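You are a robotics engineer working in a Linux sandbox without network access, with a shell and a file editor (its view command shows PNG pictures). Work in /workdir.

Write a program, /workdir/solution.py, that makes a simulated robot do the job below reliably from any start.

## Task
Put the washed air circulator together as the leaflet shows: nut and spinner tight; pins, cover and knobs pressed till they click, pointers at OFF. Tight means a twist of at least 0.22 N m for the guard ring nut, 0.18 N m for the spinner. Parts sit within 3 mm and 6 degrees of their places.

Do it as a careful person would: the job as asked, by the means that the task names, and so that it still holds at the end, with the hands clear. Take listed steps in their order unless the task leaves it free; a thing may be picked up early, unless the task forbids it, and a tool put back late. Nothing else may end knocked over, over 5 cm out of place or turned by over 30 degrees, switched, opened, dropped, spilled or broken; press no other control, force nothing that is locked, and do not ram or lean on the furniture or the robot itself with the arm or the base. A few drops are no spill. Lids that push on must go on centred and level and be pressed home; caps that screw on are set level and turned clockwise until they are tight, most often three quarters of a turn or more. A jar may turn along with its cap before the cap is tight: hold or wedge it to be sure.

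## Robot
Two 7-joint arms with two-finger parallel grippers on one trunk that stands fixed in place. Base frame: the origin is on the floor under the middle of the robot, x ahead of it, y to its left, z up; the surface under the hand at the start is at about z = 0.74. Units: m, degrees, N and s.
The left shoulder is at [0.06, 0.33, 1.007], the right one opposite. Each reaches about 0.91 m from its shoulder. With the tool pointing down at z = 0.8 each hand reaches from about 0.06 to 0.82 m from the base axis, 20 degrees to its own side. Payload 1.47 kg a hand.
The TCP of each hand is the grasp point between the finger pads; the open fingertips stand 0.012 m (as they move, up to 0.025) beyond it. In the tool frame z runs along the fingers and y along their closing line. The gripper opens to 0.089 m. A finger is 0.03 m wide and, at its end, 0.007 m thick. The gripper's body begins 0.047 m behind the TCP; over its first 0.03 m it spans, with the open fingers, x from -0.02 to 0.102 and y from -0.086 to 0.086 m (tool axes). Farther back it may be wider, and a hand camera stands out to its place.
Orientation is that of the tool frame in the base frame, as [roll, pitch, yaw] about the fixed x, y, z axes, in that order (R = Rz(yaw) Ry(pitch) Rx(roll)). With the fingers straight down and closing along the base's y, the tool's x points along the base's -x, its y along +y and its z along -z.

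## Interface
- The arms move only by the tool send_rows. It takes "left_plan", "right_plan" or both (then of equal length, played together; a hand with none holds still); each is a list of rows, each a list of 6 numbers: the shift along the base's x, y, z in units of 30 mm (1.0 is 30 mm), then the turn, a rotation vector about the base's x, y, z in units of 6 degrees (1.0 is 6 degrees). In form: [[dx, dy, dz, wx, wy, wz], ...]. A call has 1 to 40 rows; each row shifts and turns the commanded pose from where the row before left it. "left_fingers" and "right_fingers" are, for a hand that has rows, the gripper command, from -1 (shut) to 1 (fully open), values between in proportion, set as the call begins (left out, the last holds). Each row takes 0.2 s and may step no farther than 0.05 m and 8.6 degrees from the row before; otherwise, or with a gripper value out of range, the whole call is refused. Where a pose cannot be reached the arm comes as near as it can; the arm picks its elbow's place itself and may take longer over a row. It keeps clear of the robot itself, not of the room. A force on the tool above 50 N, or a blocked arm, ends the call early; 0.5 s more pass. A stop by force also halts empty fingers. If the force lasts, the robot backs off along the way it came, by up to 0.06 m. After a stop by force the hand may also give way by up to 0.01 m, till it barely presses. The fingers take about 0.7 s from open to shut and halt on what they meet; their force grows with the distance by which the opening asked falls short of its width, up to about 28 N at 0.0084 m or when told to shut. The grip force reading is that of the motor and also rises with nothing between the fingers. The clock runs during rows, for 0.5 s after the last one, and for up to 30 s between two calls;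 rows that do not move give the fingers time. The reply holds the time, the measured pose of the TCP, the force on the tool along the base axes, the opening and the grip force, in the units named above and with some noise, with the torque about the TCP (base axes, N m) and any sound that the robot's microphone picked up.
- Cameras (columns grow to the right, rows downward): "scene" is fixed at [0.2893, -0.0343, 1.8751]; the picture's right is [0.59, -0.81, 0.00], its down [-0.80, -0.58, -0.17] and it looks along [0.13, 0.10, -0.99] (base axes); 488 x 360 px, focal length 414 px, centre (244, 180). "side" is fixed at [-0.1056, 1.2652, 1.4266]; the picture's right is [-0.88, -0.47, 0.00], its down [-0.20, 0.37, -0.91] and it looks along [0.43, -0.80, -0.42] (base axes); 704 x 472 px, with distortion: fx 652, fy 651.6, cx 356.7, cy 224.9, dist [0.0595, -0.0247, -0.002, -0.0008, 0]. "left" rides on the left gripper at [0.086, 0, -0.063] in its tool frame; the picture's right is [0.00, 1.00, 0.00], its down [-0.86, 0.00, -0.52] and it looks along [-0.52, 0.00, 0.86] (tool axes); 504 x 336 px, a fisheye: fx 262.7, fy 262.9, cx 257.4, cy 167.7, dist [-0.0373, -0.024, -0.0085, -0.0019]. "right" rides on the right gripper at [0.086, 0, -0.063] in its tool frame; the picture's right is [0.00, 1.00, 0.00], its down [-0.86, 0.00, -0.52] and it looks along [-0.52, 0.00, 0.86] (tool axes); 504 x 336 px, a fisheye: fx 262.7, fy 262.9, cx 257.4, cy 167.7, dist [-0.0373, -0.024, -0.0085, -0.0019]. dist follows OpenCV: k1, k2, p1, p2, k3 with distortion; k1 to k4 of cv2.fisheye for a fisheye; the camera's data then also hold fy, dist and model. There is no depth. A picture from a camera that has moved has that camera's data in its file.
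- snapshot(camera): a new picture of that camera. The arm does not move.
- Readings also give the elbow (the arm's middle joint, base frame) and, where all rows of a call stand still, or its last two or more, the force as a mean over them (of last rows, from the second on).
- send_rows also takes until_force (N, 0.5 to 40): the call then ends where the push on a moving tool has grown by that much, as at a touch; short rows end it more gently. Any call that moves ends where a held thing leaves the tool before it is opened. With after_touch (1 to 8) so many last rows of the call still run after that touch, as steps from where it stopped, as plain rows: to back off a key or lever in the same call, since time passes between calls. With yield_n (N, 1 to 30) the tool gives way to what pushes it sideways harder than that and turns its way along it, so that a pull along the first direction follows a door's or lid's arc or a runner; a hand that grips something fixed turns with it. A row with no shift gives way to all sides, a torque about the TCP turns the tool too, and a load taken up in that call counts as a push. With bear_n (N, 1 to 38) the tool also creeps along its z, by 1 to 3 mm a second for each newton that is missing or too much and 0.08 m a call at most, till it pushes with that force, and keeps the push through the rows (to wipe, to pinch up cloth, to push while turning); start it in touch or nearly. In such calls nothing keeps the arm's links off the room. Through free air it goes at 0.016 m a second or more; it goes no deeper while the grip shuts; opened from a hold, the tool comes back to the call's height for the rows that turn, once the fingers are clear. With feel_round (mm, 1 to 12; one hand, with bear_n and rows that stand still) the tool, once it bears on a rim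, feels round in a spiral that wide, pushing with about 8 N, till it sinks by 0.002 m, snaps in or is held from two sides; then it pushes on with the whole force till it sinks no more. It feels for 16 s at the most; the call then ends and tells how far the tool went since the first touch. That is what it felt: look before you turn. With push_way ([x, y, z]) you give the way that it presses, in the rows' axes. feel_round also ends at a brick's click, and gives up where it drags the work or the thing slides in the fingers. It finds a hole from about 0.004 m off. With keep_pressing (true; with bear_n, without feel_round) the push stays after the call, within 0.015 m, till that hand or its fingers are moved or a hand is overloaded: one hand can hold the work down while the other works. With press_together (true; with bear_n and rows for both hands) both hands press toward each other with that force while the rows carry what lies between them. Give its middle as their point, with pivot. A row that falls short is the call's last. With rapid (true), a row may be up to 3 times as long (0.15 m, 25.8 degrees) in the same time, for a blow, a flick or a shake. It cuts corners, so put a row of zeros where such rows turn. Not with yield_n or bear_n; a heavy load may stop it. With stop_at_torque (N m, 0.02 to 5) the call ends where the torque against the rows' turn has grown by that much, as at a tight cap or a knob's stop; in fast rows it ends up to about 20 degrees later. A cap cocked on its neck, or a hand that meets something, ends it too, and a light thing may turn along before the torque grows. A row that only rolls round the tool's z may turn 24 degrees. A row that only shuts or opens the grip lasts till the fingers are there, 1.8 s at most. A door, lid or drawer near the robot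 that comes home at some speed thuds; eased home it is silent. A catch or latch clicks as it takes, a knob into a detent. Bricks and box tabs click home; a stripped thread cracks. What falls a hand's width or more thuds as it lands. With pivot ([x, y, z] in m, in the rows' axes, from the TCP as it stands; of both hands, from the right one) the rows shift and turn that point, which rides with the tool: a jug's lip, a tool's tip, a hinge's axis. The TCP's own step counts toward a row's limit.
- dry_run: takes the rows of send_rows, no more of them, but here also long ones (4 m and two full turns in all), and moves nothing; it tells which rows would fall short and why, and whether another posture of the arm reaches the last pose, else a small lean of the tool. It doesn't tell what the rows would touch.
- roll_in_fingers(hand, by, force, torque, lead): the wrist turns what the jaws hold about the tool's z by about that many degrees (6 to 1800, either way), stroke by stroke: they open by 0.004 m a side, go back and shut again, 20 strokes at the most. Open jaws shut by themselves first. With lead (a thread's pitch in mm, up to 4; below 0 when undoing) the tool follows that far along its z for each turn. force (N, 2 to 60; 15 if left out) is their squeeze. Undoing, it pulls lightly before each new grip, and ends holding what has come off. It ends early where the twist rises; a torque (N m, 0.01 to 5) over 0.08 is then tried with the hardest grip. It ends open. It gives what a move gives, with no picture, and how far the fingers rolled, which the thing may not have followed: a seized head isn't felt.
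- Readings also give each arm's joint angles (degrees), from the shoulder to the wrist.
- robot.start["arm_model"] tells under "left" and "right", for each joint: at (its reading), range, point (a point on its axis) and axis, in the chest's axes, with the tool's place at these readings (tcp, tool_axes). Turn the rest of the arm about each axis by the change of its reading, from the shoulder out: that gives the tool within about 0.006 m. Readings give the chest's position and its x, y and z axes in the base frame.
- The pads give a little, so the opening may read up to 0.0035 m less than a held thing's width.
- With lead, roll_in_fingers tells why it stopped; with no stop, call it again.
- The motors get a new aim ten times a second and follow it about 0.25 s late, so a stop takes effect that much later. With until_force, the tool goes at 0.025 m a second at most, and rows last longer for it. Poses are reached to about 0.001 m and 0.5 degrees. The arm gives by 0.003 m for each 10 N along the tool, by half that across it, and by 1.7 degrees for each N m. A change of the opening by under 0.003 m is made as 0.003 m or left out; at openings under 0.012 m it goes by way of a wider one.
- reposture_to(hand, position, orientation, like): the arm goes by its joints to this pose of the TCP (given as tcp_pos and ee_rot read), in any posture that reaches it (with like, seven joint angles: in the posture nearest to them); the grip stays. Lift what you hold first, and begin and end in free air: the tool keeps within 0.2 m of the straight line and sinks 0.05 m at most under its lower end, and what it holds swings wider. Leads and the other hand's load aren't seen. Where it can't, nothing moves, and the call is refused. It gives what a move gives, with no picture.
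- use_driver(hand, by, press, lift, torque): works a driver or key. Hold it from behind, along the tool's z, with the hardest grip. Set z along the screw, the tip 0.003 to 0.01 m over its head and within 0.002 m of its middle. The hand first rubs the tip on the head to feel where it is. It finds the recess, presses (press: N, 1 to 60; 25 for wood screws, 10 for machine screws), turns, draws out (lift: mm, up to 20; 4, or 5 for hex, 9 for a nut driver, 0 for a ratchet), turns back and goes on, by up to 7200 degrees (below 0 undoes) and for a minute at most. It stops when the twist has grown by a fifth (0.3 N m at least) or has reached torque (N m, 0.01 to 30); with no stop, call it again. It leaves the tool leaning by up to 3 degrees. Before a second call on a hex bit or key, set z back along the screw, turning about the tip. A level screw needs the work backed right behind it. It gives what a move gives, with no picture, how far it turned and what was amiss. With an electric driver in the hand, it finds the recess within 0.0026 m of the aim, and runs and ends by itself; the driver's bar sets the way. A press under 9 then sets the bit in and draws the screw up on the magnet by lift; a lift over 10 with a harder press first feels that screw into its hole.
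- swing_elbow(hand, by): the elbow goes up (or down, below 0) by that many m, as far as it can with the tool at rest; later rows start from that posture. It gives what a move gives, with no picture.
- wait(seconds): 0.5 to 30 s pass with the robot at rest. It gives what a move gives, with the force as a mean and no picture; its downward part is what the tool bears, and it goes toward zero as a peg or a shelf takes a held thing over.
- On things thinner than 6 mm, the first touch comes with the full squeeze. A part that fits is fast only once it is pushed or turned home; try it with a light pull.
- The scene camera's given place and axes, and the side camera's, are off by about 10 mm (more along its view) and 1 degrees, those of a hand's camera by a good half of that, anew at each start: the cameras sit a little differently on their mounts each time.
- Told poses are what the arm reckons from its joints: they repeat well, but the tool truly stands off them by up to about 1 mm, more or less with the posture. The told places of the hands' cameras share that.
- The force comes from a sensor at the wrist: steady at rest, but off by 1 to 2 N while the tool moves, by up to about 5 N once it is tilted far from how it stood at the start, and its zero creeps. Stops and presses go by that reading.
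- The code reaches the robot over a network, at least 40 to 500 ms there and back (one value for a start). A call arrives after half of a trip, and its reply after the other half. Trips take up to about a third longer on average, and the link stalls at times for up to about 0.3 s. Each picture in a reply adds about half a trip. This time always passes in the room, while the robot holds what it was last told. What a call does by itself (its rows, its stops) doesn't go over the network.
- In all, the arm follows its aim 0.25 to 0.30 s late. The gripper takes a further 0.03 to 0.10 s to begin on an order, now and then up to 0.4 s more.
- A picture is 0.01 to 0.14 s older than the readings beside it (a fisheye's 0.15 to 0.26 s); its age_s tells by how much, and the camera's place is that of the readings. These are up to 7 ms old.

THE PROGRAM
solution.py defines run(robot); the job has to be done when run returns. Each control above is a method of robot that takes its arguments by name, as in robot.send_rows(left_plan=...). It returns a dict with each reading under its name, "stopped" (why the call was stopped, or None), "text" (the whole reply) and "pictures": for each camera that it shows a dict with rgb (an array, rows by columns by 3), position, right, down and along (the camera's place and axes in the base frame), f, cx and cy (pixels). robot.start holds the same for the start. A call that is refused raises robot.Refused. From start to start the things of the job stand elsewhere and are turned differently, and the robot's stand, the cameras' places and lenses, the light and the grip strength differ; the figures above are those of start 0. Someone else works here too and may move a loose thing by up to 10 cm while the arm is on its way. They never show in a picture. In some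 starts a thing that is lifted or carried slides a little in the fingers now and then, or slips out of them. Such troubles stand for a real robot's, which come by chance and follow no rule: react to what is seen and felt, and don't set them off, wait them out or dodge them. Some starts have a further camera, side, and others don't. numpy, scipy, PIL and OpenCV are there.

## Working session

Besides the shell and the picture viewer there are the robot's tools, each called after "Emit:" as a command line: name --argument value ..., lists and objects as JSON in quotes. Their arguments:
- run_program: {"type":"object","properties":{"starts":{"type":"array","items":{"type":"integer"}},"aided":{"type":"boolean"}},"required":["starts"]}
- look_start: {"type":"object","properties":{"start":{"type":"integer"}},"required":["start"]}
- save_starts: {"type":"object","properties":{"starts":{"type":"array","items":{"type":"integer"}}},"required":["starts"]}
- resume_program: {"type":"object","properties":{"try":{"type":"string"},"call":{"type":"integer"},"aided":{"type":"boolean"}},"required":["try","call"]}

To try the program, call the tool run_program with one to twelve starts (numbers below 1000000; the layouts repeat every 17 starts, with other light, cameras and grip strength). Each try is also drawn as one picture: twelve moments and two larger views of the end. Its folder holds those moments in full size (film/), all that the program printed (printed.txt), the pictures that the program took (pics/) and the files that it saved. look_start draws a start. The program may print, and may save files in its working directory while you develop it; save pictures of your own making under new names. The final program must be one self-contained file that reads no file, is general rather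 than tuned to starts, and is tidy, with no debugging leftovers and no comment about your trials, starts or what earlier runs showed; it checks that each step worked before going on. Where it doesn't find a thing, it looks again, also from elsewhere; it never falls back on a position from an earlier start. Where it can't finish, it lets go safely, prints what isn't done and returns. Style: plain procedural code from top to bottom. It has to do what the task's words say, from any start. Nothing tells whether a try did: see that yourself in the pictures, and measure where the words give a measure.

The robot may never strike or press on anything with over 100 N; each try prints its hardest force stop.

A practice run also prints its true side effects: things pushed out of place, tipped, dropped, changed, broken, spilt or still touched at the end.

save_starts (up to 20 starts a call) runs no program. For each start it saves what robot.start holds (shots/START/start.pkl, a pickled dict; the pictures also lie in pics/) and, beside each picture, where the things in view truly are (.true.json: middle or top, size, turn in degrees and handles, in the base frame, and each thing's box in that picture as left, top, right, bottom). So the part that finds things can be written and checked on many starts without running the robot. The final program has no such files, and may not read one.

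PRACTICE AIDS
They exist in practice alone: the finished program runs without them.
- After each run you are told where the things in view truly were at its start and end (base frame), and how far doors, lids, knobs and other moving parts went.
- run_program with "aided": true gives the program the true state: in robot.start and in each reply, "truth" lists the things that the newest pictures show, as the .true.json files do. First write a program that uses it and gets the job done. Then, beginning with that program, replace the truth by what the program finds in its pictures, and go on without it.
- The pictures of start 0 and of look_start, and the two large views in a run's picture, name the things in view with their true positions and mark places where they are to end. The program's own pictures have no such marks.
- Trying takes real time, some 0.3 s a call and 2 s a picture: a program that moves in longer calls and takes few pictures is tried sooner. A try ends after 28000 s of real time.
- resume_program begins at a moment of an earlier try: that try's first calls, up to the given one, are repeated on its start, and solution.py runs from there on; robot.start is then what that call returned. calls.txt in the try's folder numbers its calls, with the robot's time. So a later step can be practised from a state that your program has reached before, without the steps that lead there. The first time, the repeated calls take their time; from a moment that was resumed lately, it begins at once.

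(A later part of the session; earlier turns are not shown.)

Emit:
run_program --starts '[9]' --aided true

```text
start 9: the program ran to its end; ended at 83 s after 47 calls; force stops 0; side effects: ac pin is still touched; picture: runs/027_start9/film.png
truly, at the start (base frame, m): fan body middle [0.695, 0.09, 0.82], turned -90.0 degrees; rear guard middle [0.727, 0.437, 0.764], turned -90.0 degrees; fan impeller middle [0.619, 0.291, 0.757], turned -90.0 degrees; front guard middle [0.733, -0.253, 0.771], turned -90.0 degrees; guard ring nut middle [0.795, -0.08, 0.751], turned -90.0 degrees; spinner middle [0.72, -0.08, 0.753], turned -90.0 degrees; centre cover middle [0.652, -0.116, 0.753], turned -135.0 degrees; locking pin middle [0.57, -0.215, 0.76], turned -90.0 degrees; locking pin middle [0.552, -0.247, 0.751], turned 42.0 degrees; locking pin middle [0.528, -0.361, 0.747], turned -139.0 degrees; control knob middle [0.577, -0.08, 0.752], turned -90.0 degrees; control knob middle [0.577, -0.145, 0.752], turned -90.0 degrees; guard tray middle [0.69, -0.195, 0.75], turned -90.0 degrees
truly, at the end (base frame, m): fan body middle [0.695, 0.09, 0.82], turned -90.0 degrees; rear guard middle [0.727, 0.437, 0.764], turned -90.0 degrees; fan impeller middle [0.619, 0.291, 0.757], turned -90.0 degrees; front guard middle [0.733, -0.253, 0.771], turned -90.0 degrees; guard ring nut middle [0.795, -0.08, 0.751], turned -90.0 degrees; spinner middle [0.72, -0.08, 0.753], turned -90.0 degrees; centre cover middle [0.652, -0.116, 0.753], turned -135.0 degrees; locking pin middle [0.229, -0.33, 0.965], turned -101.0 degrees; locking pin middle [0.552, -0.247, 0.751], turned 42.0 degrees; locking pin middle [0.528, -0.361, 0.747], turned -139.0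 degrees; control knob middle [0.577, -0.08, 0.752], turned -90.0 degrees; control knob middle [0.577, -0.145, 0.752], turned -90.0 degrees; blade tray middle [0.69, 0.375, 0.746], turned -90.0 degrees
truly, parts that move: socket bar switch turns from -6 (shut) to 6 (open) degrees: -6 at the start, -6 to -6 on the way, -6 at the end
```

```bash
cd /workdir/runs; grep -v " \. " 027_start9/log.txt | grep -B1 "REFUSED\|open" | cut -c1-520
```

```text
   7.6 #2     got [ 10. -19.   2. 132.   0.  62.   1.]
  15.6 #6  open 0.0136
--
  19.7 #8  want (0.4546, -0.1582, 0.9, 54, 52) [ -8.   8.   0. 151. -80. -45.  27.] sink 0.001
  19.7 #8  REFUSED reposture_to [ 454.6 -158.2  900. ] [ -8.   8.   0. 151. -80. -45.  27.] from [ 12. -19.  -0. 132.  -0.  62.   2.] it found no way there; nothing moved
  19.7 #8  want (0.4546, -0.1582, 0.8327, 54, 52) [ -6.  22.   0. 154. -64. -50.   6.] sink 0.005
  19.7 #8  REFUSED reposture_to [ 454.6 -158.2  832.7] [ -6.  22.   0. 154. -64. -50.   6.] from [ 12. -19.  -0. 132.  -0.  62.   2.] it found no way there; nothing moved
--
  24.2 #11  want (0.4546, -0.1582, 0.88, 54, 52) [ -7.  11.   0. 153. -73. -46.  18.] sink 0.002
  24.2 #11  REFUSED reposture_to [ 454.6 -158.2  880. ] [ -7.  11.   0. 153. -73. -46.  18.] from [ 12. -19.   0. 132.  -0.  62.   2.] it found no way there; nothing moved
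--
  29.1 #14  want (0.436, -0.194, 0.9, -1, 57) [ 50.   3.   0. 168.  56. -51.  -9.] sink 0.013
  29.1 #14  REFUSED reposture_to [ 436. -194.  900.] [ 50.   3.   0. 168.  56. -51.  -9.] from [ 12. -19.   0. 132.  -0.  62.   2.] it found no way there; nothing moved
  29.1 #14  want (0.436, -0.194, 0.85, -1, 57) [ 46.  18.   0. 168.  44. -61.   6.] sink 0.017
  29.1 #14  REFUSED reposture_to [ 436. -194.  850.] [ 46.  18.   0. 168.  44. -61.   6.] from [ 12. -19.   0. 132.  -0.  62.   2.] it found no way there; nothing moved
--
  39.5 #19  want (0.462, -0.214, 0.84, 0, 40) [ 37.   4.   0. 161.  51. -30. -18.] sink 0.000
  39.5 #19  REFUSED reposture_to [ 462. -214.  840.] [ 37.   4.   0. 161.  51. -30. -18.] from [ 16. -33.   1. 157. -31.  20.  43.] it found no way there; nothing moved
--
  48.2 #23  want (0.514, -0.307, 0.84, 15, 40) [-12.   7.   0. 157. -39. -27.  15.] sink 0.000
  48.2 #23  REFUSED reposture_to [ 514. -307.  840.] [-12.   7.   0. 157. -39. -27.  15.] from [  4. -25.  -1. 152.  28.  15. -36.] it found no way there; nothing moved
--
  53.6 #26  want (0.5103, -0.2553, 1.0106, 0, 56) [ 32. -17.   0. 153.  75. -27. -54.] sink 0.000
  53.6 #26  REFUSED reposture_to [ 510.3 -255.3 1010.6] [ 32. -17.   0. 153.  75. -27. -54.] from [ 12. -19.  -0. 132.  -0.  62.   2.] it found no way there; nothing moved
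--
  82.5 #39     got [  0. -70.  -0. 159.  -0.  86.   0.]
  82.5 #39  open 0.0132
```

```bash
cd /workdir && wc -l src/*.py && cat src/a_base.py src/b_arm.py src/c_room.py
```

```text
  109 src/a_base.py
  105 src/b_arm.py
   60 src/c_room.py
  131 src/d_move.py
   70 src/e_see.py
  130 src/f_fit.py
   57 src/g_find.py
  164 src/h_survey.py
  298 src/i_handle.py
  150 src/j_pins.py
  195 src/k_job.py
 1469 total
"""Assembles the air circulator in the order of its leaflet.

Units are m, degrees and N. A part's frame has its origin under its axis and z up as
it is fitted. A tool pose is (x, y, z, side, lean): `side` is the compass direction of
the hand's camera, `lean` swings the fingers from straight down toward that side.
"""
import cv2
import numpy as np
from scipy.optimize import differential_evolution, least_squares
from scipy.spatial.transform import Rotation

HANDS = ('left', 'right')
TABLE, TRAY_FLOOR = 0.740, 0.744
WIDE = 0.0888
UP = np.array([0.0, 0.0, 1.0])

# Places on the body, on a guard and on the tray that has the pins' sockets.
AXIS, PEG = (0, 0), (-0.0315, 0)
STEMS = [(-0.105, 0.045), (-0.105, -0.045)]
LUGS = [(-0.098, 0), (0.049, -0.0849), (0.049, 0.0849)]
SOCKETS = [(-0.12, -0.02), (-0.12, -0.065), (-0.12, -0.11)]

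link = {}       # the robot, its last readings, the clicks heard, the hand at work and the frame of the bench
aim = {}        # hand -> commanded tool frame
mount = {}      # hand -> shift and turn of its camera from where it is said to be
held = {}       # hand -> (name, frame of the part in the tool frame)
where = {}      # name -> frame of a thing as last seen
fixed = set()   # the body and the parts that sit on it
fast = set()    # the parts that have clicked home or are tight
turns = {}      # name -> degrees by which a threaded part has been turned on


class Setback(Exception):
    """A step did not work and has to be begun again."""


# ---------------------------------------------------------------- frames

def upright(x=0.0, y=0.0, z=0.0, yaw=0.0):
    c, s = np.cos(np.radians(yaw)), np.sin(np.radians(yaw))
    return np.array([[c, -s, 0, x], [s, c, 0, y], [0, 0, 1, z], [0, 0, 0, 1.0]])


def nudge(step):
    """The frame for a shift (m) and a rotation vector (rad)."""
    frame = np.eye(4)
    frame[:3, :3], frame[:3, 3] = Rotation.from_rotvec(step[3:]).as_matrix(), step[:3]
    return frame


def tool_frame(pose):
    pose = np.asarray(pose, float)
    side, lean = np.radians(pose[..., 3]), np.radians(pose[..., 4])
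    c, s, cl, sl, zero = np.cos(side), np.sin(side), np.cos(lean), np.sin(lean), 0 * side
    rows = [[c * cl, s, c * sl, pose[..., 0]], [s * cl, -c, s * sl, pose[..., 1]],
            [sl, zero, -cl, pose[..., 2]], [zero, zero, zero, zero + 1]]
    return np.moveaxis(np.array(rows), (0, 1), (-2, -1))


def tool_pose(frame):
    side = np.degrees(np.arctan2(frame[..., 0, 1], -frame[..., 1, 1]))
    lean = np.degrees(np.arctan2(frame[..., 2, 0], -frame[..., 2, 2]))
    return np.concatenate([frame[..., :3, 3], side[..., None], lean[..., None]], -1)


def apply(frame, points):
    return np.asarray(points, float) @ np.swapaxes(frame[..., :3, :3], -1, -2) + (
        frame[:3, 3] if frame.ndim == 2 else frame[..., None, :3, 3])


def inverse(frame):
    return np.linalg.inv(frame)


def raised(frame, height):
    return upright(z=height) @ frame


def wrap(angle):
    return (angle + 180) % 360 - 180


def heading(vector):
    return np.degrees(np.arctan2(vector[..., 1], vector[..., 0]))


def toward(angle):
    angle = np.radians(angle)
    return np.stack([np.cos(angle), np.sin(angle), 0 * angle], -1)


def length(vector):
    return np.linalg.norm(vector, axis=-1)


def dot(first, second):
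    return (first * second).sum(-1)


def kind(name):
    return name.rstrip(' 0123456789')


def forget(name):
    where.pop(name, None)
    turns.pop(name, None)
    fixed.discard(name)


# ---------------------------------------------------------------- the arms

UPPER_ARM, FOREARM, WRIST_OFFSET, HAND_LENGTH = 0.2977, 0.3511, 0.076, 0.247
UPPER_ARM_BEND, FOREARM_BEND = 10.15, 12.75
STRETCH = 0.636
PARKED = {'left': (0.38, 0.50, 1.0, 25, 5), 'right': (0.30, -0.33, 1.0, 0, 5)}
CAMERA = np.array([[0, -0.8559, -0.5172, 0.0862], [1, 0, 0, 0], [0, -0.5172, 0.8559, -0.063], [0, 0, 0, 1]])


def other(hand):
    return HANDS[hand == 'left']


def shoulder(hand):
    start = link['robot'].start
    return np.add(start['chest position'], start['arm_model'][hand]['point'][0])


def bearing(hand, point):
    return heading(np.asarray(point)[..., :3] - shoulder(hand))


def posture(hand, frames):
    """The wrist's distance from the shoulder and the joint angles that reach tool frames with the elbow up."""
    rolls = np.arange(-180, 180, 3.0)
    along = frames[..., None, :3, 2]
    out = apply(frames, toward(rolls)) - frames[..., None, :3, 3]
    wrist = frames[..., None, :3, 3] - HAND_LENGTH * along - WRIST_OFFSET * out - shoulder(hand)
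    span, ahead, hinge = length(wrist), toward(heading(wrist)), np.cross(out, along)
    rise, level = np.arcsin(wrist[..., 2] / span), np.cross(UP, ahead)
    lower, upper = (np.arccos(np.clip((span ** 2 + a ** 2 - b ** 2) / (2 * span * a), -1, 1))
                    for a, b in ((FOREARM, UPPER_ARM), (UPPER_ARM, FOREARM)))
    slope = rise - lower - np.radians(FOREARM_BEND)
    forearm = np.cos(slope)[..., None] * ahead + np.sin(slope)[..., None] * UP
    twist = np.degrees(np.arctan2(dot(np.cross(level, hinge), forearm), dot(level, hinge)))
    pitch = 90 - np.degrees(rise + upper) - UPPER_ARM_BEND
    sign = 1 if hand == 'right' else -1
    joints = [sign * heading(wrist), pitch, 0 * span, 90 - np.degrees(slope) - pitch, sign * twist,
              np.degrees(np.arctan2(dot(out, -forearm), -dot(along, forearm))) % 360 - 180, -sign * (rolls + 0 * span)]
    best = np.argmin(abs(dot(hinge, forearm)) * 400 + abs(twist), -1)[..., None]
    span, *joints = (np.take_along_axis(values, best, -1)[..., 0] for values in [span] + joints)
    return span, np.stack(joints, -1)


def reckon(hand, joints):
    """The tool frames that rows of joint angles give."""
    start = link['robot'].start
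    model, frames = start['arm_model'][hand], upright(*start['chest position'])
    for at, point, axis, angles in zip(model['at'], model['point'], model['axis'], joints.T):
        turn = np.array([nudge(np.r_[point, np.radians(angle - at) * np.array(axis)]) for angle in angles])
        frames = frames @ turn @ inverse(upright(*point))
    return frames @ np.vstack([np.c_[np.transpose(model['tool_axes']), model['tcp']], [0, 0, 0, 1]])


def wall_gap(hand, joints):
    """How much nearer the elbow may come to the wall on the right."""
    swing, pitch, twist = np.radians(np.moveaxis(joints[..., :3], -1, 0))
    straight, bent = UPPER_ARM * toward(UPPER_ARM_BEND)[:2]
    out = straight * np.sin(pitch) + bent * np.cos(twist) * np.cos(pitch)
    return shoulder(hand)[1] + out * np.sin(swing) + bent * np.sin(twist) * np.cos(swing) - link['bench'][1, 3] + 0.497


def strain(hand, frames):
    """How awkward tool frames are for the arm; from 1 on they are out of bounds."""
    span, joints = posture(hand, frames)
    return np.max([(span - 0.56) / (STRETCH - 0.56), (0.30 - span) / 0.10, 1 - wall_gap(hand, joints) / 0.016,
                   abs(joints[..., 4]) / 60, (abs(joints[..., 6]) - 70) / 72,
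                   (0.26 - length(frames[..., :2, 3] - PARKED[other(hand)][:2])) / 0.02, 0 * span], 0)


def within_reach(hand, poses):
    """The poses, shifted toward the shoulder if they are too far, and away from it if the elbow would meet the wall."""
    poses = np.array(poses, float)
    for _ in range(5):
        span, joints = posture(hand, tool_frame(poses))
        shift = np.clip(-4 * wall_gap(hand, joints), 0, 0.04) * (joints[..., 0] > 0) - np.maximum(span - STRETCH, 0)
        poses[..., :3] += shift[..., None] * toward(bearing(hand, poses))
    return poses


def fingertip(opening):
    """How far the fingertips stand beyond the TCP."""
    return np.sqrt(0.055 ** 2 - (opening / 2 - 0.009) ** 2) - 0.0297


def finger_points(opening, step, taper=0.41):
    """Points on the outside of both fingers, in the tool frame."""
    across = np.linspace(-0.015, 0.015, round(0.03 / step) + 1)
    points = [(x, y, 0) for x in across for y in (0, 0.0035)]
    for back in np.arange(0, min(10 * step, 0.046), step):
        points += [(x, 0.007 + taper * back, -back) for x in across] + [(x, 0, -back) for x in (-0.015, 0.015)]
    points = np.add(points, [0, opening / 2, fingertip(opening)])
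    return np.vstack([points, points * [1, -1, 1]])


def hand_points(opening, step):
    """Points on the fingers and, with some room to spare, on the gripper, its camera and the wrist."""
    across = np.linspace(-1, 1, 9) * (0.063 + 0.3 * opening)
    points = [(x, y, -0.043) for x in (-0.023, 0.023) for y in across]
    points += [(x, y, z) for x in (-0.023, 0.023) for y in across[[0, 2, 6, 8]] for z in (-0.06, -0.078)]
    points += [(x, y, z) for x, z in ((0.045, -0.07), (0.07, -0.06), (0.106, -0.045), (0.117, -0.085)) for y in (-0.022, 0, 0.022)]
    points += [0.053 * toward(a) - back * UP for a in range(0, 360, 45) for back in (0.095, 0.14, 0.19, 0.24, 0.29)]
    return np.vstack([finger_points(opening, step), points])


# ---------------------------------------------------------------- what is in the way

def block(radius, top, bottom=0.0, middle=AXIS, hollow=-1.0, sizes=(0, 0)):
    """An upright cylinder or tube; with sizes, its round corners are drawn apart into a box."""
    return radius, top, bottom, middle, hollow, sizes


BULK = {
    'knob': [block(0.0135, 0.017)], 'nut': [block(0.025, 0.014)], 'spinner': [block(0.015, 0.018)],
    'cover': [block(0.021, 0.018)], 'socket': [block(0.011, 0.016)],
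    'pin': [block(0.007, 0.027, 0.013), block(0.003, 0.013)],
    'impeller': [block(0.019, 0.026), block(0.04, 0.013), block(0.076, 0.024, hollow=0.04)],
    'rear guard': [block(0.06, 0.004), block(0.076, 0.014, hollow=0.06), block(0.09, 0.041, hollow=0.078),
                   block(0.005, 0.041, 0.03, (0.105, 0), sizes=(0.012, 0.025))] + [block(0.01, 0.041, 0.03, lug) for lug in LUGS],
    'front guard': [block(0.09, 0.012), block(0.083, 0.024), block(0.074, 0.033), block(0.06, 0.040), block(0.021, 0.054)]
    + [block(0.01, 0.009, middle=lug) for lug in LUGS],
    'body': [block(0.03, 0.026, middle=(-0.025, 0), sizes=(0.085, 0.055)), block(0.04, 0.1), block(0.016, 0.118), block(0.005, 0.161),
             block(0.005, 0.09, sizes=(0.015, 0.055))],
    'tray': [block(0.015, 0.012, hollow=0.011, sizes=(0.14, 0.15)), block(0.015, 0, -0.01, sizes=(0.14, 0.15))],
}


def clearance(points, skip=(), from_above=False):
    """Distance of points from the table, the things on it, the leaflet and the wall.

    From above, the room under the assembly's overhang does not count as free.
    """
    local = apply(inverse(link['bench']), points)
    gaps = [0.82 * (0.135 - local[..., 0]) + 0.57 * local[..., 2], local[..., 1] + 0.60, local[..., 2] + 0.004]
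    for name in set(where) - set(skip):
        local = apply(inverse(where[name]), points)
        for radius, top, bottom, middle, hollow, sizes in BULK[kind(name)]:
            out = length(np.maximum(abs(local[..., :2] - middle) - sizes, 0))
            under = bottom - local[..., 2] - (from_above and name in fixed)
            gaps.append(np.max([out - radius, hollow - out, local[..., 2] - top, under], 0))
        gaps = [np.min(gaps, 0)]
    return np.min(gaps, 0)


def outline(name):
    """Points round a part, in its own frame."""
    return np.vstack([np.r_[middle, height] + radius * toward(np.arange(0, 360, 30.0))
                      for radius, top, bottom, middle, _, _ in BULK[kind(name)] for height in (bottom, top)])


def room(hand, frames, opening=None):
    """The least clearance of the hand and its load in each of the tool frames."""
    points, skip = hand_points(opening or float(reading(hand, 'opening')), 0.015), ()
    if hand in held:
        name, grip = held[hand]
        points, skip = np.vstack([points, apply(grip, outline(name))]), (name,)
    return clearance(apply(frames, points), skip, True).min(-1)


def floor(point):
    """The height of the table or the tray under a point."""
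    inside = [(abs(apply(inverse(frame), point)[:2]) < (0.155, 0.165)).all() for name, frame in where.items() if kind(name) == 'tray']
    return TRAY_FLOOR if any(inside) else TABLE
```

```bash
cd /workdir && cat src/d_move.py src/i_handle.py
```

```text
# ---------------------------------------------------------------- moving

def note(reply):
    link['reply'] = reply
    link['clicks'] = link.get('clicks', 0) + ('snap' in str(reply.get('heard')))
    return reply


def reading(hand, what):
    return np.array(link['reply'][f'{hand}_{what}'], float)


def tool(hand):
    """The measured tool frame."""
    turn = Rotation.from_euler('xyz', reading(hand, 'ee_rot'), degrees=True).as_rotvec()
    return nudge(np.r_[reading(hand, 'tcp_pos'), turn])


def follow(hand, frames, **options):
    """Sends the hand through the frames, a row each. Returns why it was stopped, if it was."""
    for first in range(0, len(frames), 40):
        rows = []
        for frame in frames[first:first + 40]:
            turn = Rotation.from_matrix(frame[:3, :3] @ aim[hand][:3, :3].T).as_rotvec(degrees=True)
            rows.append(np.r_[(frame - aim[hand])[:3, 3] / 0.03, turn / 6].tolist())
            aim[hand] = frame
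        reply = note(link['robot'].send_rows(**{hand + '_plan': rows}, **options))
        if reply['stopped'] or any('out of reach' in key for key in reply):
            aim[hand] = tool(hand)
            return reply['stopped'] or 'out of reach'
    return None


def glide(hand, goal, step=0.02, turn=6, rest=0, **options):
    """Moves the tool to a frame in a straight line."""
    start = aim[hand]
    shift = (goal - start)[:3, 3]
    rotation = Rotation.from_matrix(goal[:3, :3] @ start[:3, :3].T).as_rotvec()
    count = int(max(length(shift) / step, np.degrees(length(rotation)) / turn)) + 1
    frames = []
    for share in np.arange(1, count + 1) / count:
        frames.append(nudge(np.r_[start[:3, 3] + share * shift, share * rotation]))
        frames[-1][:3, :3] = frames[-1][:3, :3] @ start[:3, :3]
    return follow(hand, frames + [goal] * rest, **options)


def fingers(hand, opening):
    follow(hand, [aim[hand]], **{hand + '_fingers': float(np.clip(2 * opening / WIDE - 1, -1, 1))})
    return float(reading(hand, 'opening'))


def route(hand, start, goal, height):
    """Three legs of poses from start to goal: up, round the shoulder at no less than the height, and down."""
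    ends = np.array([start, goal])
    bearings = bearing(hand, ends)
    ends[:, 3] = wrap(ends[:, 3] - bearings)
    ends[:, 0], ends[:, 1] = length((ends[:, :3] - shoulder(hand))[:, :2]), bearings
    corners = ends[[0, 0, 1, 1]]
    corners[1:3, 2] = np.maximum(corners[1:3, 2], height)
    legs = []
    for a, b in zip(corners, corners[1:]):
        out, swing, rise, turn, lean = b - a
        count = max(length([out, np.radians(swing) * max(a[0], b[0]), rise]) / 0.025, np.hypot(turn + swing, lean) / 6.5)
        leg = np.linspace(a, b, int(count) + 2)[1:]
        leg[:, 3] += leg[:, 1]
        leg[:, :2] = (shoulder(hand) + leg[:, :1] * toward(leg[:, 1]))[:, :2]
        legs.append(within_reach(hand, leg))
    return legs


def reposture(hand, frame):
    """Takes the tool to a frame by the arm's joints, so that the elbow ends up on top."""
    angles = Rotation.from_matrix(frame[:3, :3]).as_euler('xyz', degrees=True)
    reply = note(link['robot'].reposture_to(hand=hand, position=frame[:3, 3].tolist(), orientation=angles.tolist(),
                                            like=posture(hand, frame)[1].tolist()))
    aim[hand] = tool(hand)
    return reply['stopped']


def short_cut(hand, frame, least):
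    """Whether the joints can run straight to a tool frame, with that much room round the hand and the elbow off the wall."""
    now, then = reading(hand, 'joint angles'), posture(hand, frame)[1]
    joints = np.linspace(now, then, int(abs(then - now).max() / 5) + 3)
    gaps, frames = wall_gap(hand, joints), reckon(hand, joints)
    return (gaps.min() > min(gaps[0], gaps[-1], 0) - 0.002 and frames[:, 2, 3].min() > frames[[0, -1], 2, 3].min() - 0.04
            and room(hand, frames).min() > least)


def swing_over(hand, frames, least):
    """Takes the tool along frames by the joints, as the elbow wanders off in rows. Returns why it was stopped, if it was."""
    stop = None
    while len(frames) and not stop:
        count = next((count for count in range(len(frames), 1, -1) if short_cut(hand, frames[count - 1], least)), 1)
        try:
            stop = reposture(hand, frames[count - 1])
        except link['robot'].Refused:
            stop = follow(hand, frames[:count])
        frames = frames[count:]
    return stop


def travel(hand, goal):
    """Takes the hand and its load to a tool frame, about as low as clears everything on the way."""
    start, end = tool_pose(aim[hand]), tool_pose(goal)
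    stretch = length((end - start)[:3]) / 0.05 + abs(wrap(end[3] - start[3])) / 30 + abs(end[4] - start[4]) / 10
    least = max(min(0.025, *(room(hand, np.array([aim[hand], goal])) - 0.002)), 0.02 * min(stretch, 1))
    for height in np.arange(min(start[2], end[2]), 1.12, 0.01):
        up, across, down = (tool_frame(leg) for leg in route(hand, start, end, height))
        if room(hand, across).min() >= least + 0.008 * (stretch > 1):
            break
    if stretch > 1 or abs(reading(hand, 'joint angles')[2]) > 20:
        stop = (height > start[2] and follow(hand, up)) or swing_over(hand, across, least - 0.004) or follow(hand, [*down, down[-1]])
    else:
        stop = follow(hand, [*up, up[-1], *across, across[-1], *down, down[-1]])
    if stop:
        raise Setback(f'the {hand} arm was stopped on its way: {stop}')


def park(hand):
    """Takes the hand up and out to its own side."""
    spot = tool_frame(PARKED[hand])
    if length((aim[hand] - spot)[:3, 3]) > 0.01:
        travel(hand, spot)


def call_on(hand):
    """Makes room for a hand."""
    park(other(hand))
    link['hand'] = hand


# ---------------------------------------------------------------- choosing how to take a part

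# A part's width in the jaws, their gap on the way down, and how high over its foot their tips end.
GRIPS = {'knob': (0.0268, 0.040, 0.005), 'nut': (0.049, 0.062, 0.002), 'spinner': (0.029, 0.042, 0.004),
         'impeller': (0.038, 0.050, 0.0165), 'cover': (0.042, 0.055, 0.0085), 'pin': (0.014, 0.022, 0.017),
         'rear guard': (0.0075, 0.022, 0.032), 'front guard': (0.0412, 0.056, 0.044)}


def tips_at(point, side, lean, width, offset):
    """The tool frame with the lowest edge of the fingertips at the point's height, and their `offset` along x over it."""
    frame = tool_frame([0, 0, 0, side, lean])
    tips = apply(frame, [(x, 0, fingertip(width)) for x in (offset, -0.015, 0.015)])
    return upright(*(point - np.r_[tips[0, :2], tips[1:, 2].min()])) @ frame


def upright_grips(shape):
    """Tool frames, in a standing part's frame, that take it from above."""
    width, _, low = GRIPS[shape]
    if shape == 'rear guard':
        return np.array([tips_at(0.086 * toward(at) + low * UP, at + turn, 0, width, 0)
                         for at in (135, 120, 150, 105, 225, 240, 210, 255) for turn in (-90, 90)])
    ways = [(low, lean, max(-lean / 2000, -0.012)) for lean in (0, 8, 16, 24, 32, 40)]
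    if shape == 'pin':
        ways = [(low - 0.001, lean, min(-0.012, -lean / 3200)) for lean in range(0, 57, 8)]
        ways += [(low - lean / 2200, lean, 0.011) for lean in (0, 8, 16)]
    return np.array([tips_at(height * UP, side, lean, width, offset) for side in range(0, 360, 15) for height, lean, offset in ways])


def crowding(frames, width, gap, skip, step=0.005):
    """How closely the hand comes to things as it shuts in each tool frame; from 1 on it is too close."""
    points = np.vstack([hand_points(gap, step), finger_points(width, step)])
    return np.maximum(0.005 - clearance(apply(frames, points), skip, True).min(-1), 0) / 0.005


def burden(*costs):
    return sum(np.where(cost > 1, 5 * cost, cost ** 2) for cost in costs)


def choose(name, grips, seats, hands=HANDS):
    """The cost, hand, grip and seat that are easiest both where the part lies and where it goes."""
    best, (width, gap, _) = (40, None, None, None), GRIPS[kind(name)]
    crowded = crowding(where[name] @ grips, width, gap, [name])
    leans = abs(tool_pose(where[name] @ grips)[:, 4])
    for hand in hands:
        costs = burden(strain(hand, where[name] @ grips), crowded) + leans / 60
        for number in np.argsort(costs, kind='stable'):
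            if costs[number] >= best[0]:
                break
            ends = costs[number] + burden(strain(hand, seats @ grips[number]))
            hopeful = np.argsort(ends, kind='stable')[:8]
            if ends[hopeful[0]] < best[0]:
                totals = ends[hopeful] + burden(crowding(seats[hopeful] @ grips[number], width, gap, [name]))
                if totals.min() < best[0]:
                    best = totals.min(), hand, grips[number], seats[hopeful[totals.argmin()]]
    return best


def all_round(seat):
    return np.array([seat @ upright(yaw=yaw) for yaw in range(0, 360, 15)])


# ---------------------------------------------------------------- working by touch

STIFFNESS = 2500


def settle(hand, frame):
    """Brings the tool to a frame in free air and takes the force there as its zero."""
    aim[hand], link['idle'] = tool(hand), reading(hand, 'wrist_force')
    if glide(hand, frame, step=0.01, turn=4, rest=2, until_force=6) or length(push(hand)) > 4:
        raise Setback(f'the {hand} hand met something')
    link['idle'] = reading(hand, 'wrist_force')


def push(hand):
    return reading(hand, 'wrist_force') - link['idle']


def bear_down(hand, goal, limit=3.5, step=0.002):
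    """Steps the tool down to a frame, giving way sideways, until it bears with the limit or something clicks.

    Returns how far above the frame it is.
    """
    clicks = link['clicks']
    for _ in range(60):
        off, force = (tool(hand) - goal)[:3, 3], push(hand)
        if off[2] < 0.0004 or force[2] > limit or link['clicks'] > clicks:
            break
        touching = length(force) > 1.5
        sideways = force[:2] / STIFFNESS if touching else -0.6 * off[:2]
        down = min(step, (limit + 2.5 - force[2]) / STIFFNESS if touching else off[2])
        if follow(hand, [upright(*sideways, -down) @ aim[hand]] * 2):
            raise Setback(f'the {hand} hand was stopped: {link["reply"]["stopped"]}')
    return (tool(hand) - goal)[2, 3]


def lift(hand, height):
    if glide(hand, raised(aim[hand], height), step=0.006):
        raise Setback(f'the {hand} hand was stopped as it rose: {link["reply"]["stopped"]}')


def load(hand):
    """The frame of the part in the hand."""
    return tool(hand) @ held[hand][1]


def holds(hand):
    return hand in held and reading(hand, 'opening') > 0.35 * GRIPS[kind(held[hand][0])][0]


def regard(hand, resting=False):
    """Looks how the part sits in the fingers: where it rests it can only have been shifted, later it can slide down."""
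    name, frame, view = held[hand][0], load(hand), snap(hand)
    about = frame @ upright(yaw=heading((inverse(frame) @ tool(hand))[:3, 1]) - 90)
    about[:3, 3] = apply(tool(hand), 0.02 * UP)
    play = (0.004, 0.002, 0, 0, 0, 0) if resting else (0, 0.0015, 0.01, 0, 0, 0)
    if resting and not stands(frame):
        play = (0, 0.002, 0.004, 0.2, 0, 0)
    if 'guard' in name:
        play = (0.004, 0.002, 0.004, 0.03, 0.03, 0.05)
    shape = kind(name).replace('knob', 'pointer')
    if shape == 'pointer' and resting:
        frame, share = read_pointer(frame, view)
    else:
        frame, share = max((fit(shape, raised(frame, -slide), [view], play, (7, 4, 3, 2), about) for slide in (0, 0.004, 0.008)[:1 if resting else 3]),
                           key=lambda found: found[1])
    if not holds(hand):
        raise Setback(f'the {kind(name)} has left the fingers')
    sight = (frame - eye(view))[:3, 3]
    slid = (load(hand) - frame)[2, 3] * length(sight[:2]) / length(sight) > 0.0005
    if share > 0.25 and (resting or slid or 'guard' in name):
        held[hand] = name, inverse(tool(hand)) @ frame


def grasp(hand, name, frame, width, slack=0.003, step=0.004):
    """Lets the open fingers down round a part, to a tool frame, and shuts them."""
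    settle(hand, raised(frame, 0.022))
    if bear_down(hand, frame, 3, step) > slack:
        raise Setback(f'the fingers met something beside the {kind(name)}')
    if abs(fingers(hand, 0) - width) > 0.003:
        raise Setback(f'the fingers did not close on the {kind(name)}')
    held[hand] = name, inverse(tool(hand)) @ where[name]


def hover(hand, name, grip, gap):
    """Brings the open hand over a part and looks whether that is still there."""
    call_on(hand)
    fingers(hand, gap)
    travel(hand, raised(where[name] @ grip, 0.045))
    view = snap(hand)
    frame, share = refit(name, where[name], [view], (10, 6, 4, 3, 2))
    if kind(name) == 'knob':
        frame, share = read_pointer(frame if share > 0.45 else where[name], view)
    if share < 0.35 or length((frame - where[name])[:3, 3]) > 0.008:
        raise Setback(f'the {kind(name)} is not where it was')
    where[name] = frame


def pick(hand, name, grip):
    width, gap, _ = GRIPS[kind(name)]
    hover(hand, name, grip, gap)
    grasp(hand, name, where[name] @ grip, width)
    regard(hand, resting=True)
    lift(hand, 0.03)


def caught(hand):
    """Whether the held part, eased off what it rests on, is stopped both ways sideways, as in a hole."""
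    middle, places = raised(tool(hand), 0.001), []
    for way in (-1, 1, 0):
        follow(hand, [middle @ upright(y=0.002 * way)] * 3)
        places.append(tool(hand)[:3, 3])
    return length(places[0] - places[1]) < 0.002


# Where to try, one after the other, till a part finds its hole.
PROBES = [upright(*radius * toward(angle)) for radius, count in ((0, 1), (0.0012, 6), (0.0024, 12))
          for angle in np.arange(count) * 360 / count + radius * 25000]


def probe(hand, seat, limit):
    """Eases the held part off what it rests on, moves it over a seat and lets it down. Returns how far it sank."""
    goal, level = raised(seat, -0.002) @ inverse(held[hand][1]), tool(hand)[2, 3]
    for frame in (aim[hand], goal):
        if glide(hand, raised(frame, level + 0.001 - frame[2, 3]), rest=1):
            raise Setback(f'the {hand} hand was stopped: {link["reply"]["stopped"]}')
    bear_down(hand, goal, limit, 0.0025)
    return level - tool(hand)[2, 3]


def insert(hand, seat, depth, slack=0.002):
    """Lets the held part down onto a seat that it enters by `depth`, trying round about if it catches."""
    name = held[hand][0]
    travel(hand, raised(seat, depth + 0.012) @ inverse(held[hand][1]))
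    regard(hand)
    settle(hand, raised(seat, depth + 0.003) @ inverse(held[hand][1]))
    for number, shift in enumerate(PROBES):
        dropped = probe(hand, shift @ seat, 3.5) > 0.7 * depth and number > 0
        if (load(hand) - seat)[2, 3] > slack and (number == 0 or 'guard' in name):
            regard(hand)
        proud = (load(hand) - seat)[2, 3]
        if proud <= slack:
            return
        if proud < 0.009 and 'guard' not in name and (dropped or (number % 6 == 0 and caught(hand))):
            bear_down(hand, raised(tool(hand), -0.003))
            held[hand] = name, inverse(tool(hand)) @ raised(load(hand), (seat - load(hand))[2, 3])
            return
    raise Setback(f'the {kind(name)} did not go into its place')


def let_go(hand, place=None):
    """Takes the load off the part, notes its place, opens the fingers a little and draws them up."""
    name = held[hand][0]
    follow(hand, [upright(*(tool(hand) - aim[hand])[:3, 3]) @ aim[hand]] * 2)
    where[name] = load(hand) if place is None else place
    del held[hand]
    fingers(hand, reading(hand, 'opening') + 0.008)
    lift(hand, 0.03)


def press(name):
    """Looks that a part sits on its place and presses straight down on it with the shut fingertips until it clicks."""
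    top = BULK[kind(name)][0][1] * UP
    ways = [(0, 0), (0, 0.011), (0, -0.011)] + [(lean, -0.0145) for lean in (8, 16, 24, 32, 40)]
    options = np.array([tips_at(apply(where[name], top), side, lean, 0, offset) for lean, offset in ways for side in range(0, 360, 15)])
    crowded = burden(crowding(options, 0, 0, [name])) + abs(tool_pose(options)[:, 4]) / 40
    costs = np.array([burden(strain(hand, options)) + crowded for hand in HANDS])
    hand, frame = HANDS[costs.min(1).argmin()], options[costs.min(0).argmin()]
    call_on(hand)
    seen, share = fit(name, where[name], [look(hand, apply(where[name], top), 0.16, 0, 36)])
    if share < 0.3:
        forget(name)
        raise Setback(f'the {kind(name)} is not on its place')
    frame = upright(*(seen - where[name])[:3, 3]) @ frame
    fingers(hand, 0)
    travel(hand, raised(frame, 0.02))
    settle(hand, raised(frame, 0.008))
    start, clicks = aim[hand], link['clicks']
    if bear_down(hand, raised(frame, -0.01), 26, 0.003) > 0.001 and link['clicks'] == clicks:
        follow(hand, [aim[hand]] * 15, bear_n=38, push_way=[0, 0, -1])
    glide(hand, raised(start, 0.015), step=0.008)
    if link['clicks'] == clicks:
        raise Setback(f'the {kind(name)} did not click')
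    fast.add(name)


def screwed(frame, point, pitch, first, last, step):
    """Tool frames that follow a thread clockwise about an upright axis through the point, from one angle to another."""
    angles = np.linspace(first, last, int(abs(last - first) / step) + 2)
    return [upright(*point, -angle) @ upright(*-point) @ raised(frame, -pitch * angle / 360) for angle in angles]


def wrench(hand, point, pitch, torque, idle):
    """Turns on in small steps and tells whether the twist has come to lie well over the torque."""
    twists = []
    while len(twists) < 20 and (len(twists) < 3 or max(twists[-2:]) > 0.08):
        follow(hand, screwed(aim[hand], point, pitch, 0, 1.2, 2)[1:] * 2)
        twists.append(reading(hand, 'torque')[2] - idle)
        if twists[-1] > 1.85 * torque or sum(twist > 1.3 * torque for twist in twists) > 3:
            return True
    return False


def tighten(name, pitch, low, torque):
    """Turns a part down its six turns of thread, stroke by stroke and the last one slowly, until it is tight."""
    hand, (width, gap, _) = 'left', GRIPS[name]
    locate(hand)
    point = on_body(z=low)[:3, 3]
    for lean, swing in ((0, 264), (5, 140), (8, 120), (12, 100), (16, 90), (22, 80)):
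        start = tips_at(point, bearing(hand, point) + swing / 2, lean, width, -0.0005 * lean)
        if strain(hand, np.array(screwed(start, point, pitch, 0, swing, 10))).max() < 0.95:
            break
    step = 8 if lean else 12
    fingers(hand, gap)
    travel(hand, raised(start, 0.03))
    settle(hand, raised(start, 0.02))
    if bear_down(hand, start, 4, 0.004) > 0.002:
        raise Setback(f'the fingers met something beside the {name}')
    while turns[name] < 3600:
        idle = reading(hand, 'torque')[2]
        if abs(fingers(hand, 0) - width) > 0.003:
            if not turns[name]:
                forget(name)
            raise Setback(f'the fingers did not close on the {name}')
        quick = np.clip(2040 - turns[name], 0, swing)
        stroke = screwed(start, point, pitch, 0, quick, step)[1:] + screwed(start, point, pitch, quick, swing, 2.5)[1:]
        tight = follow(hand, stroke, stop_at_torque=0.12) and wrench(hand, point, pitch, torque, idle)
        fingers(hand, gap)
        done = (tool_pose(start)[3] - tool_pose(tool(hand))[3] + 20) % 360 - 20
        turns[name] += done
        if tight and turns[name] < 1500:
            raise Setback(f'the {name} binds before it is down')
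        if tight:
            fast.add(name)
            return lift(hand, 0.03)
        follow(hand, screwed(start, point, pitch, done, 0, step) + [start])
    del turns[name]
    raise Setback(f'the {name} does not get tight')
```

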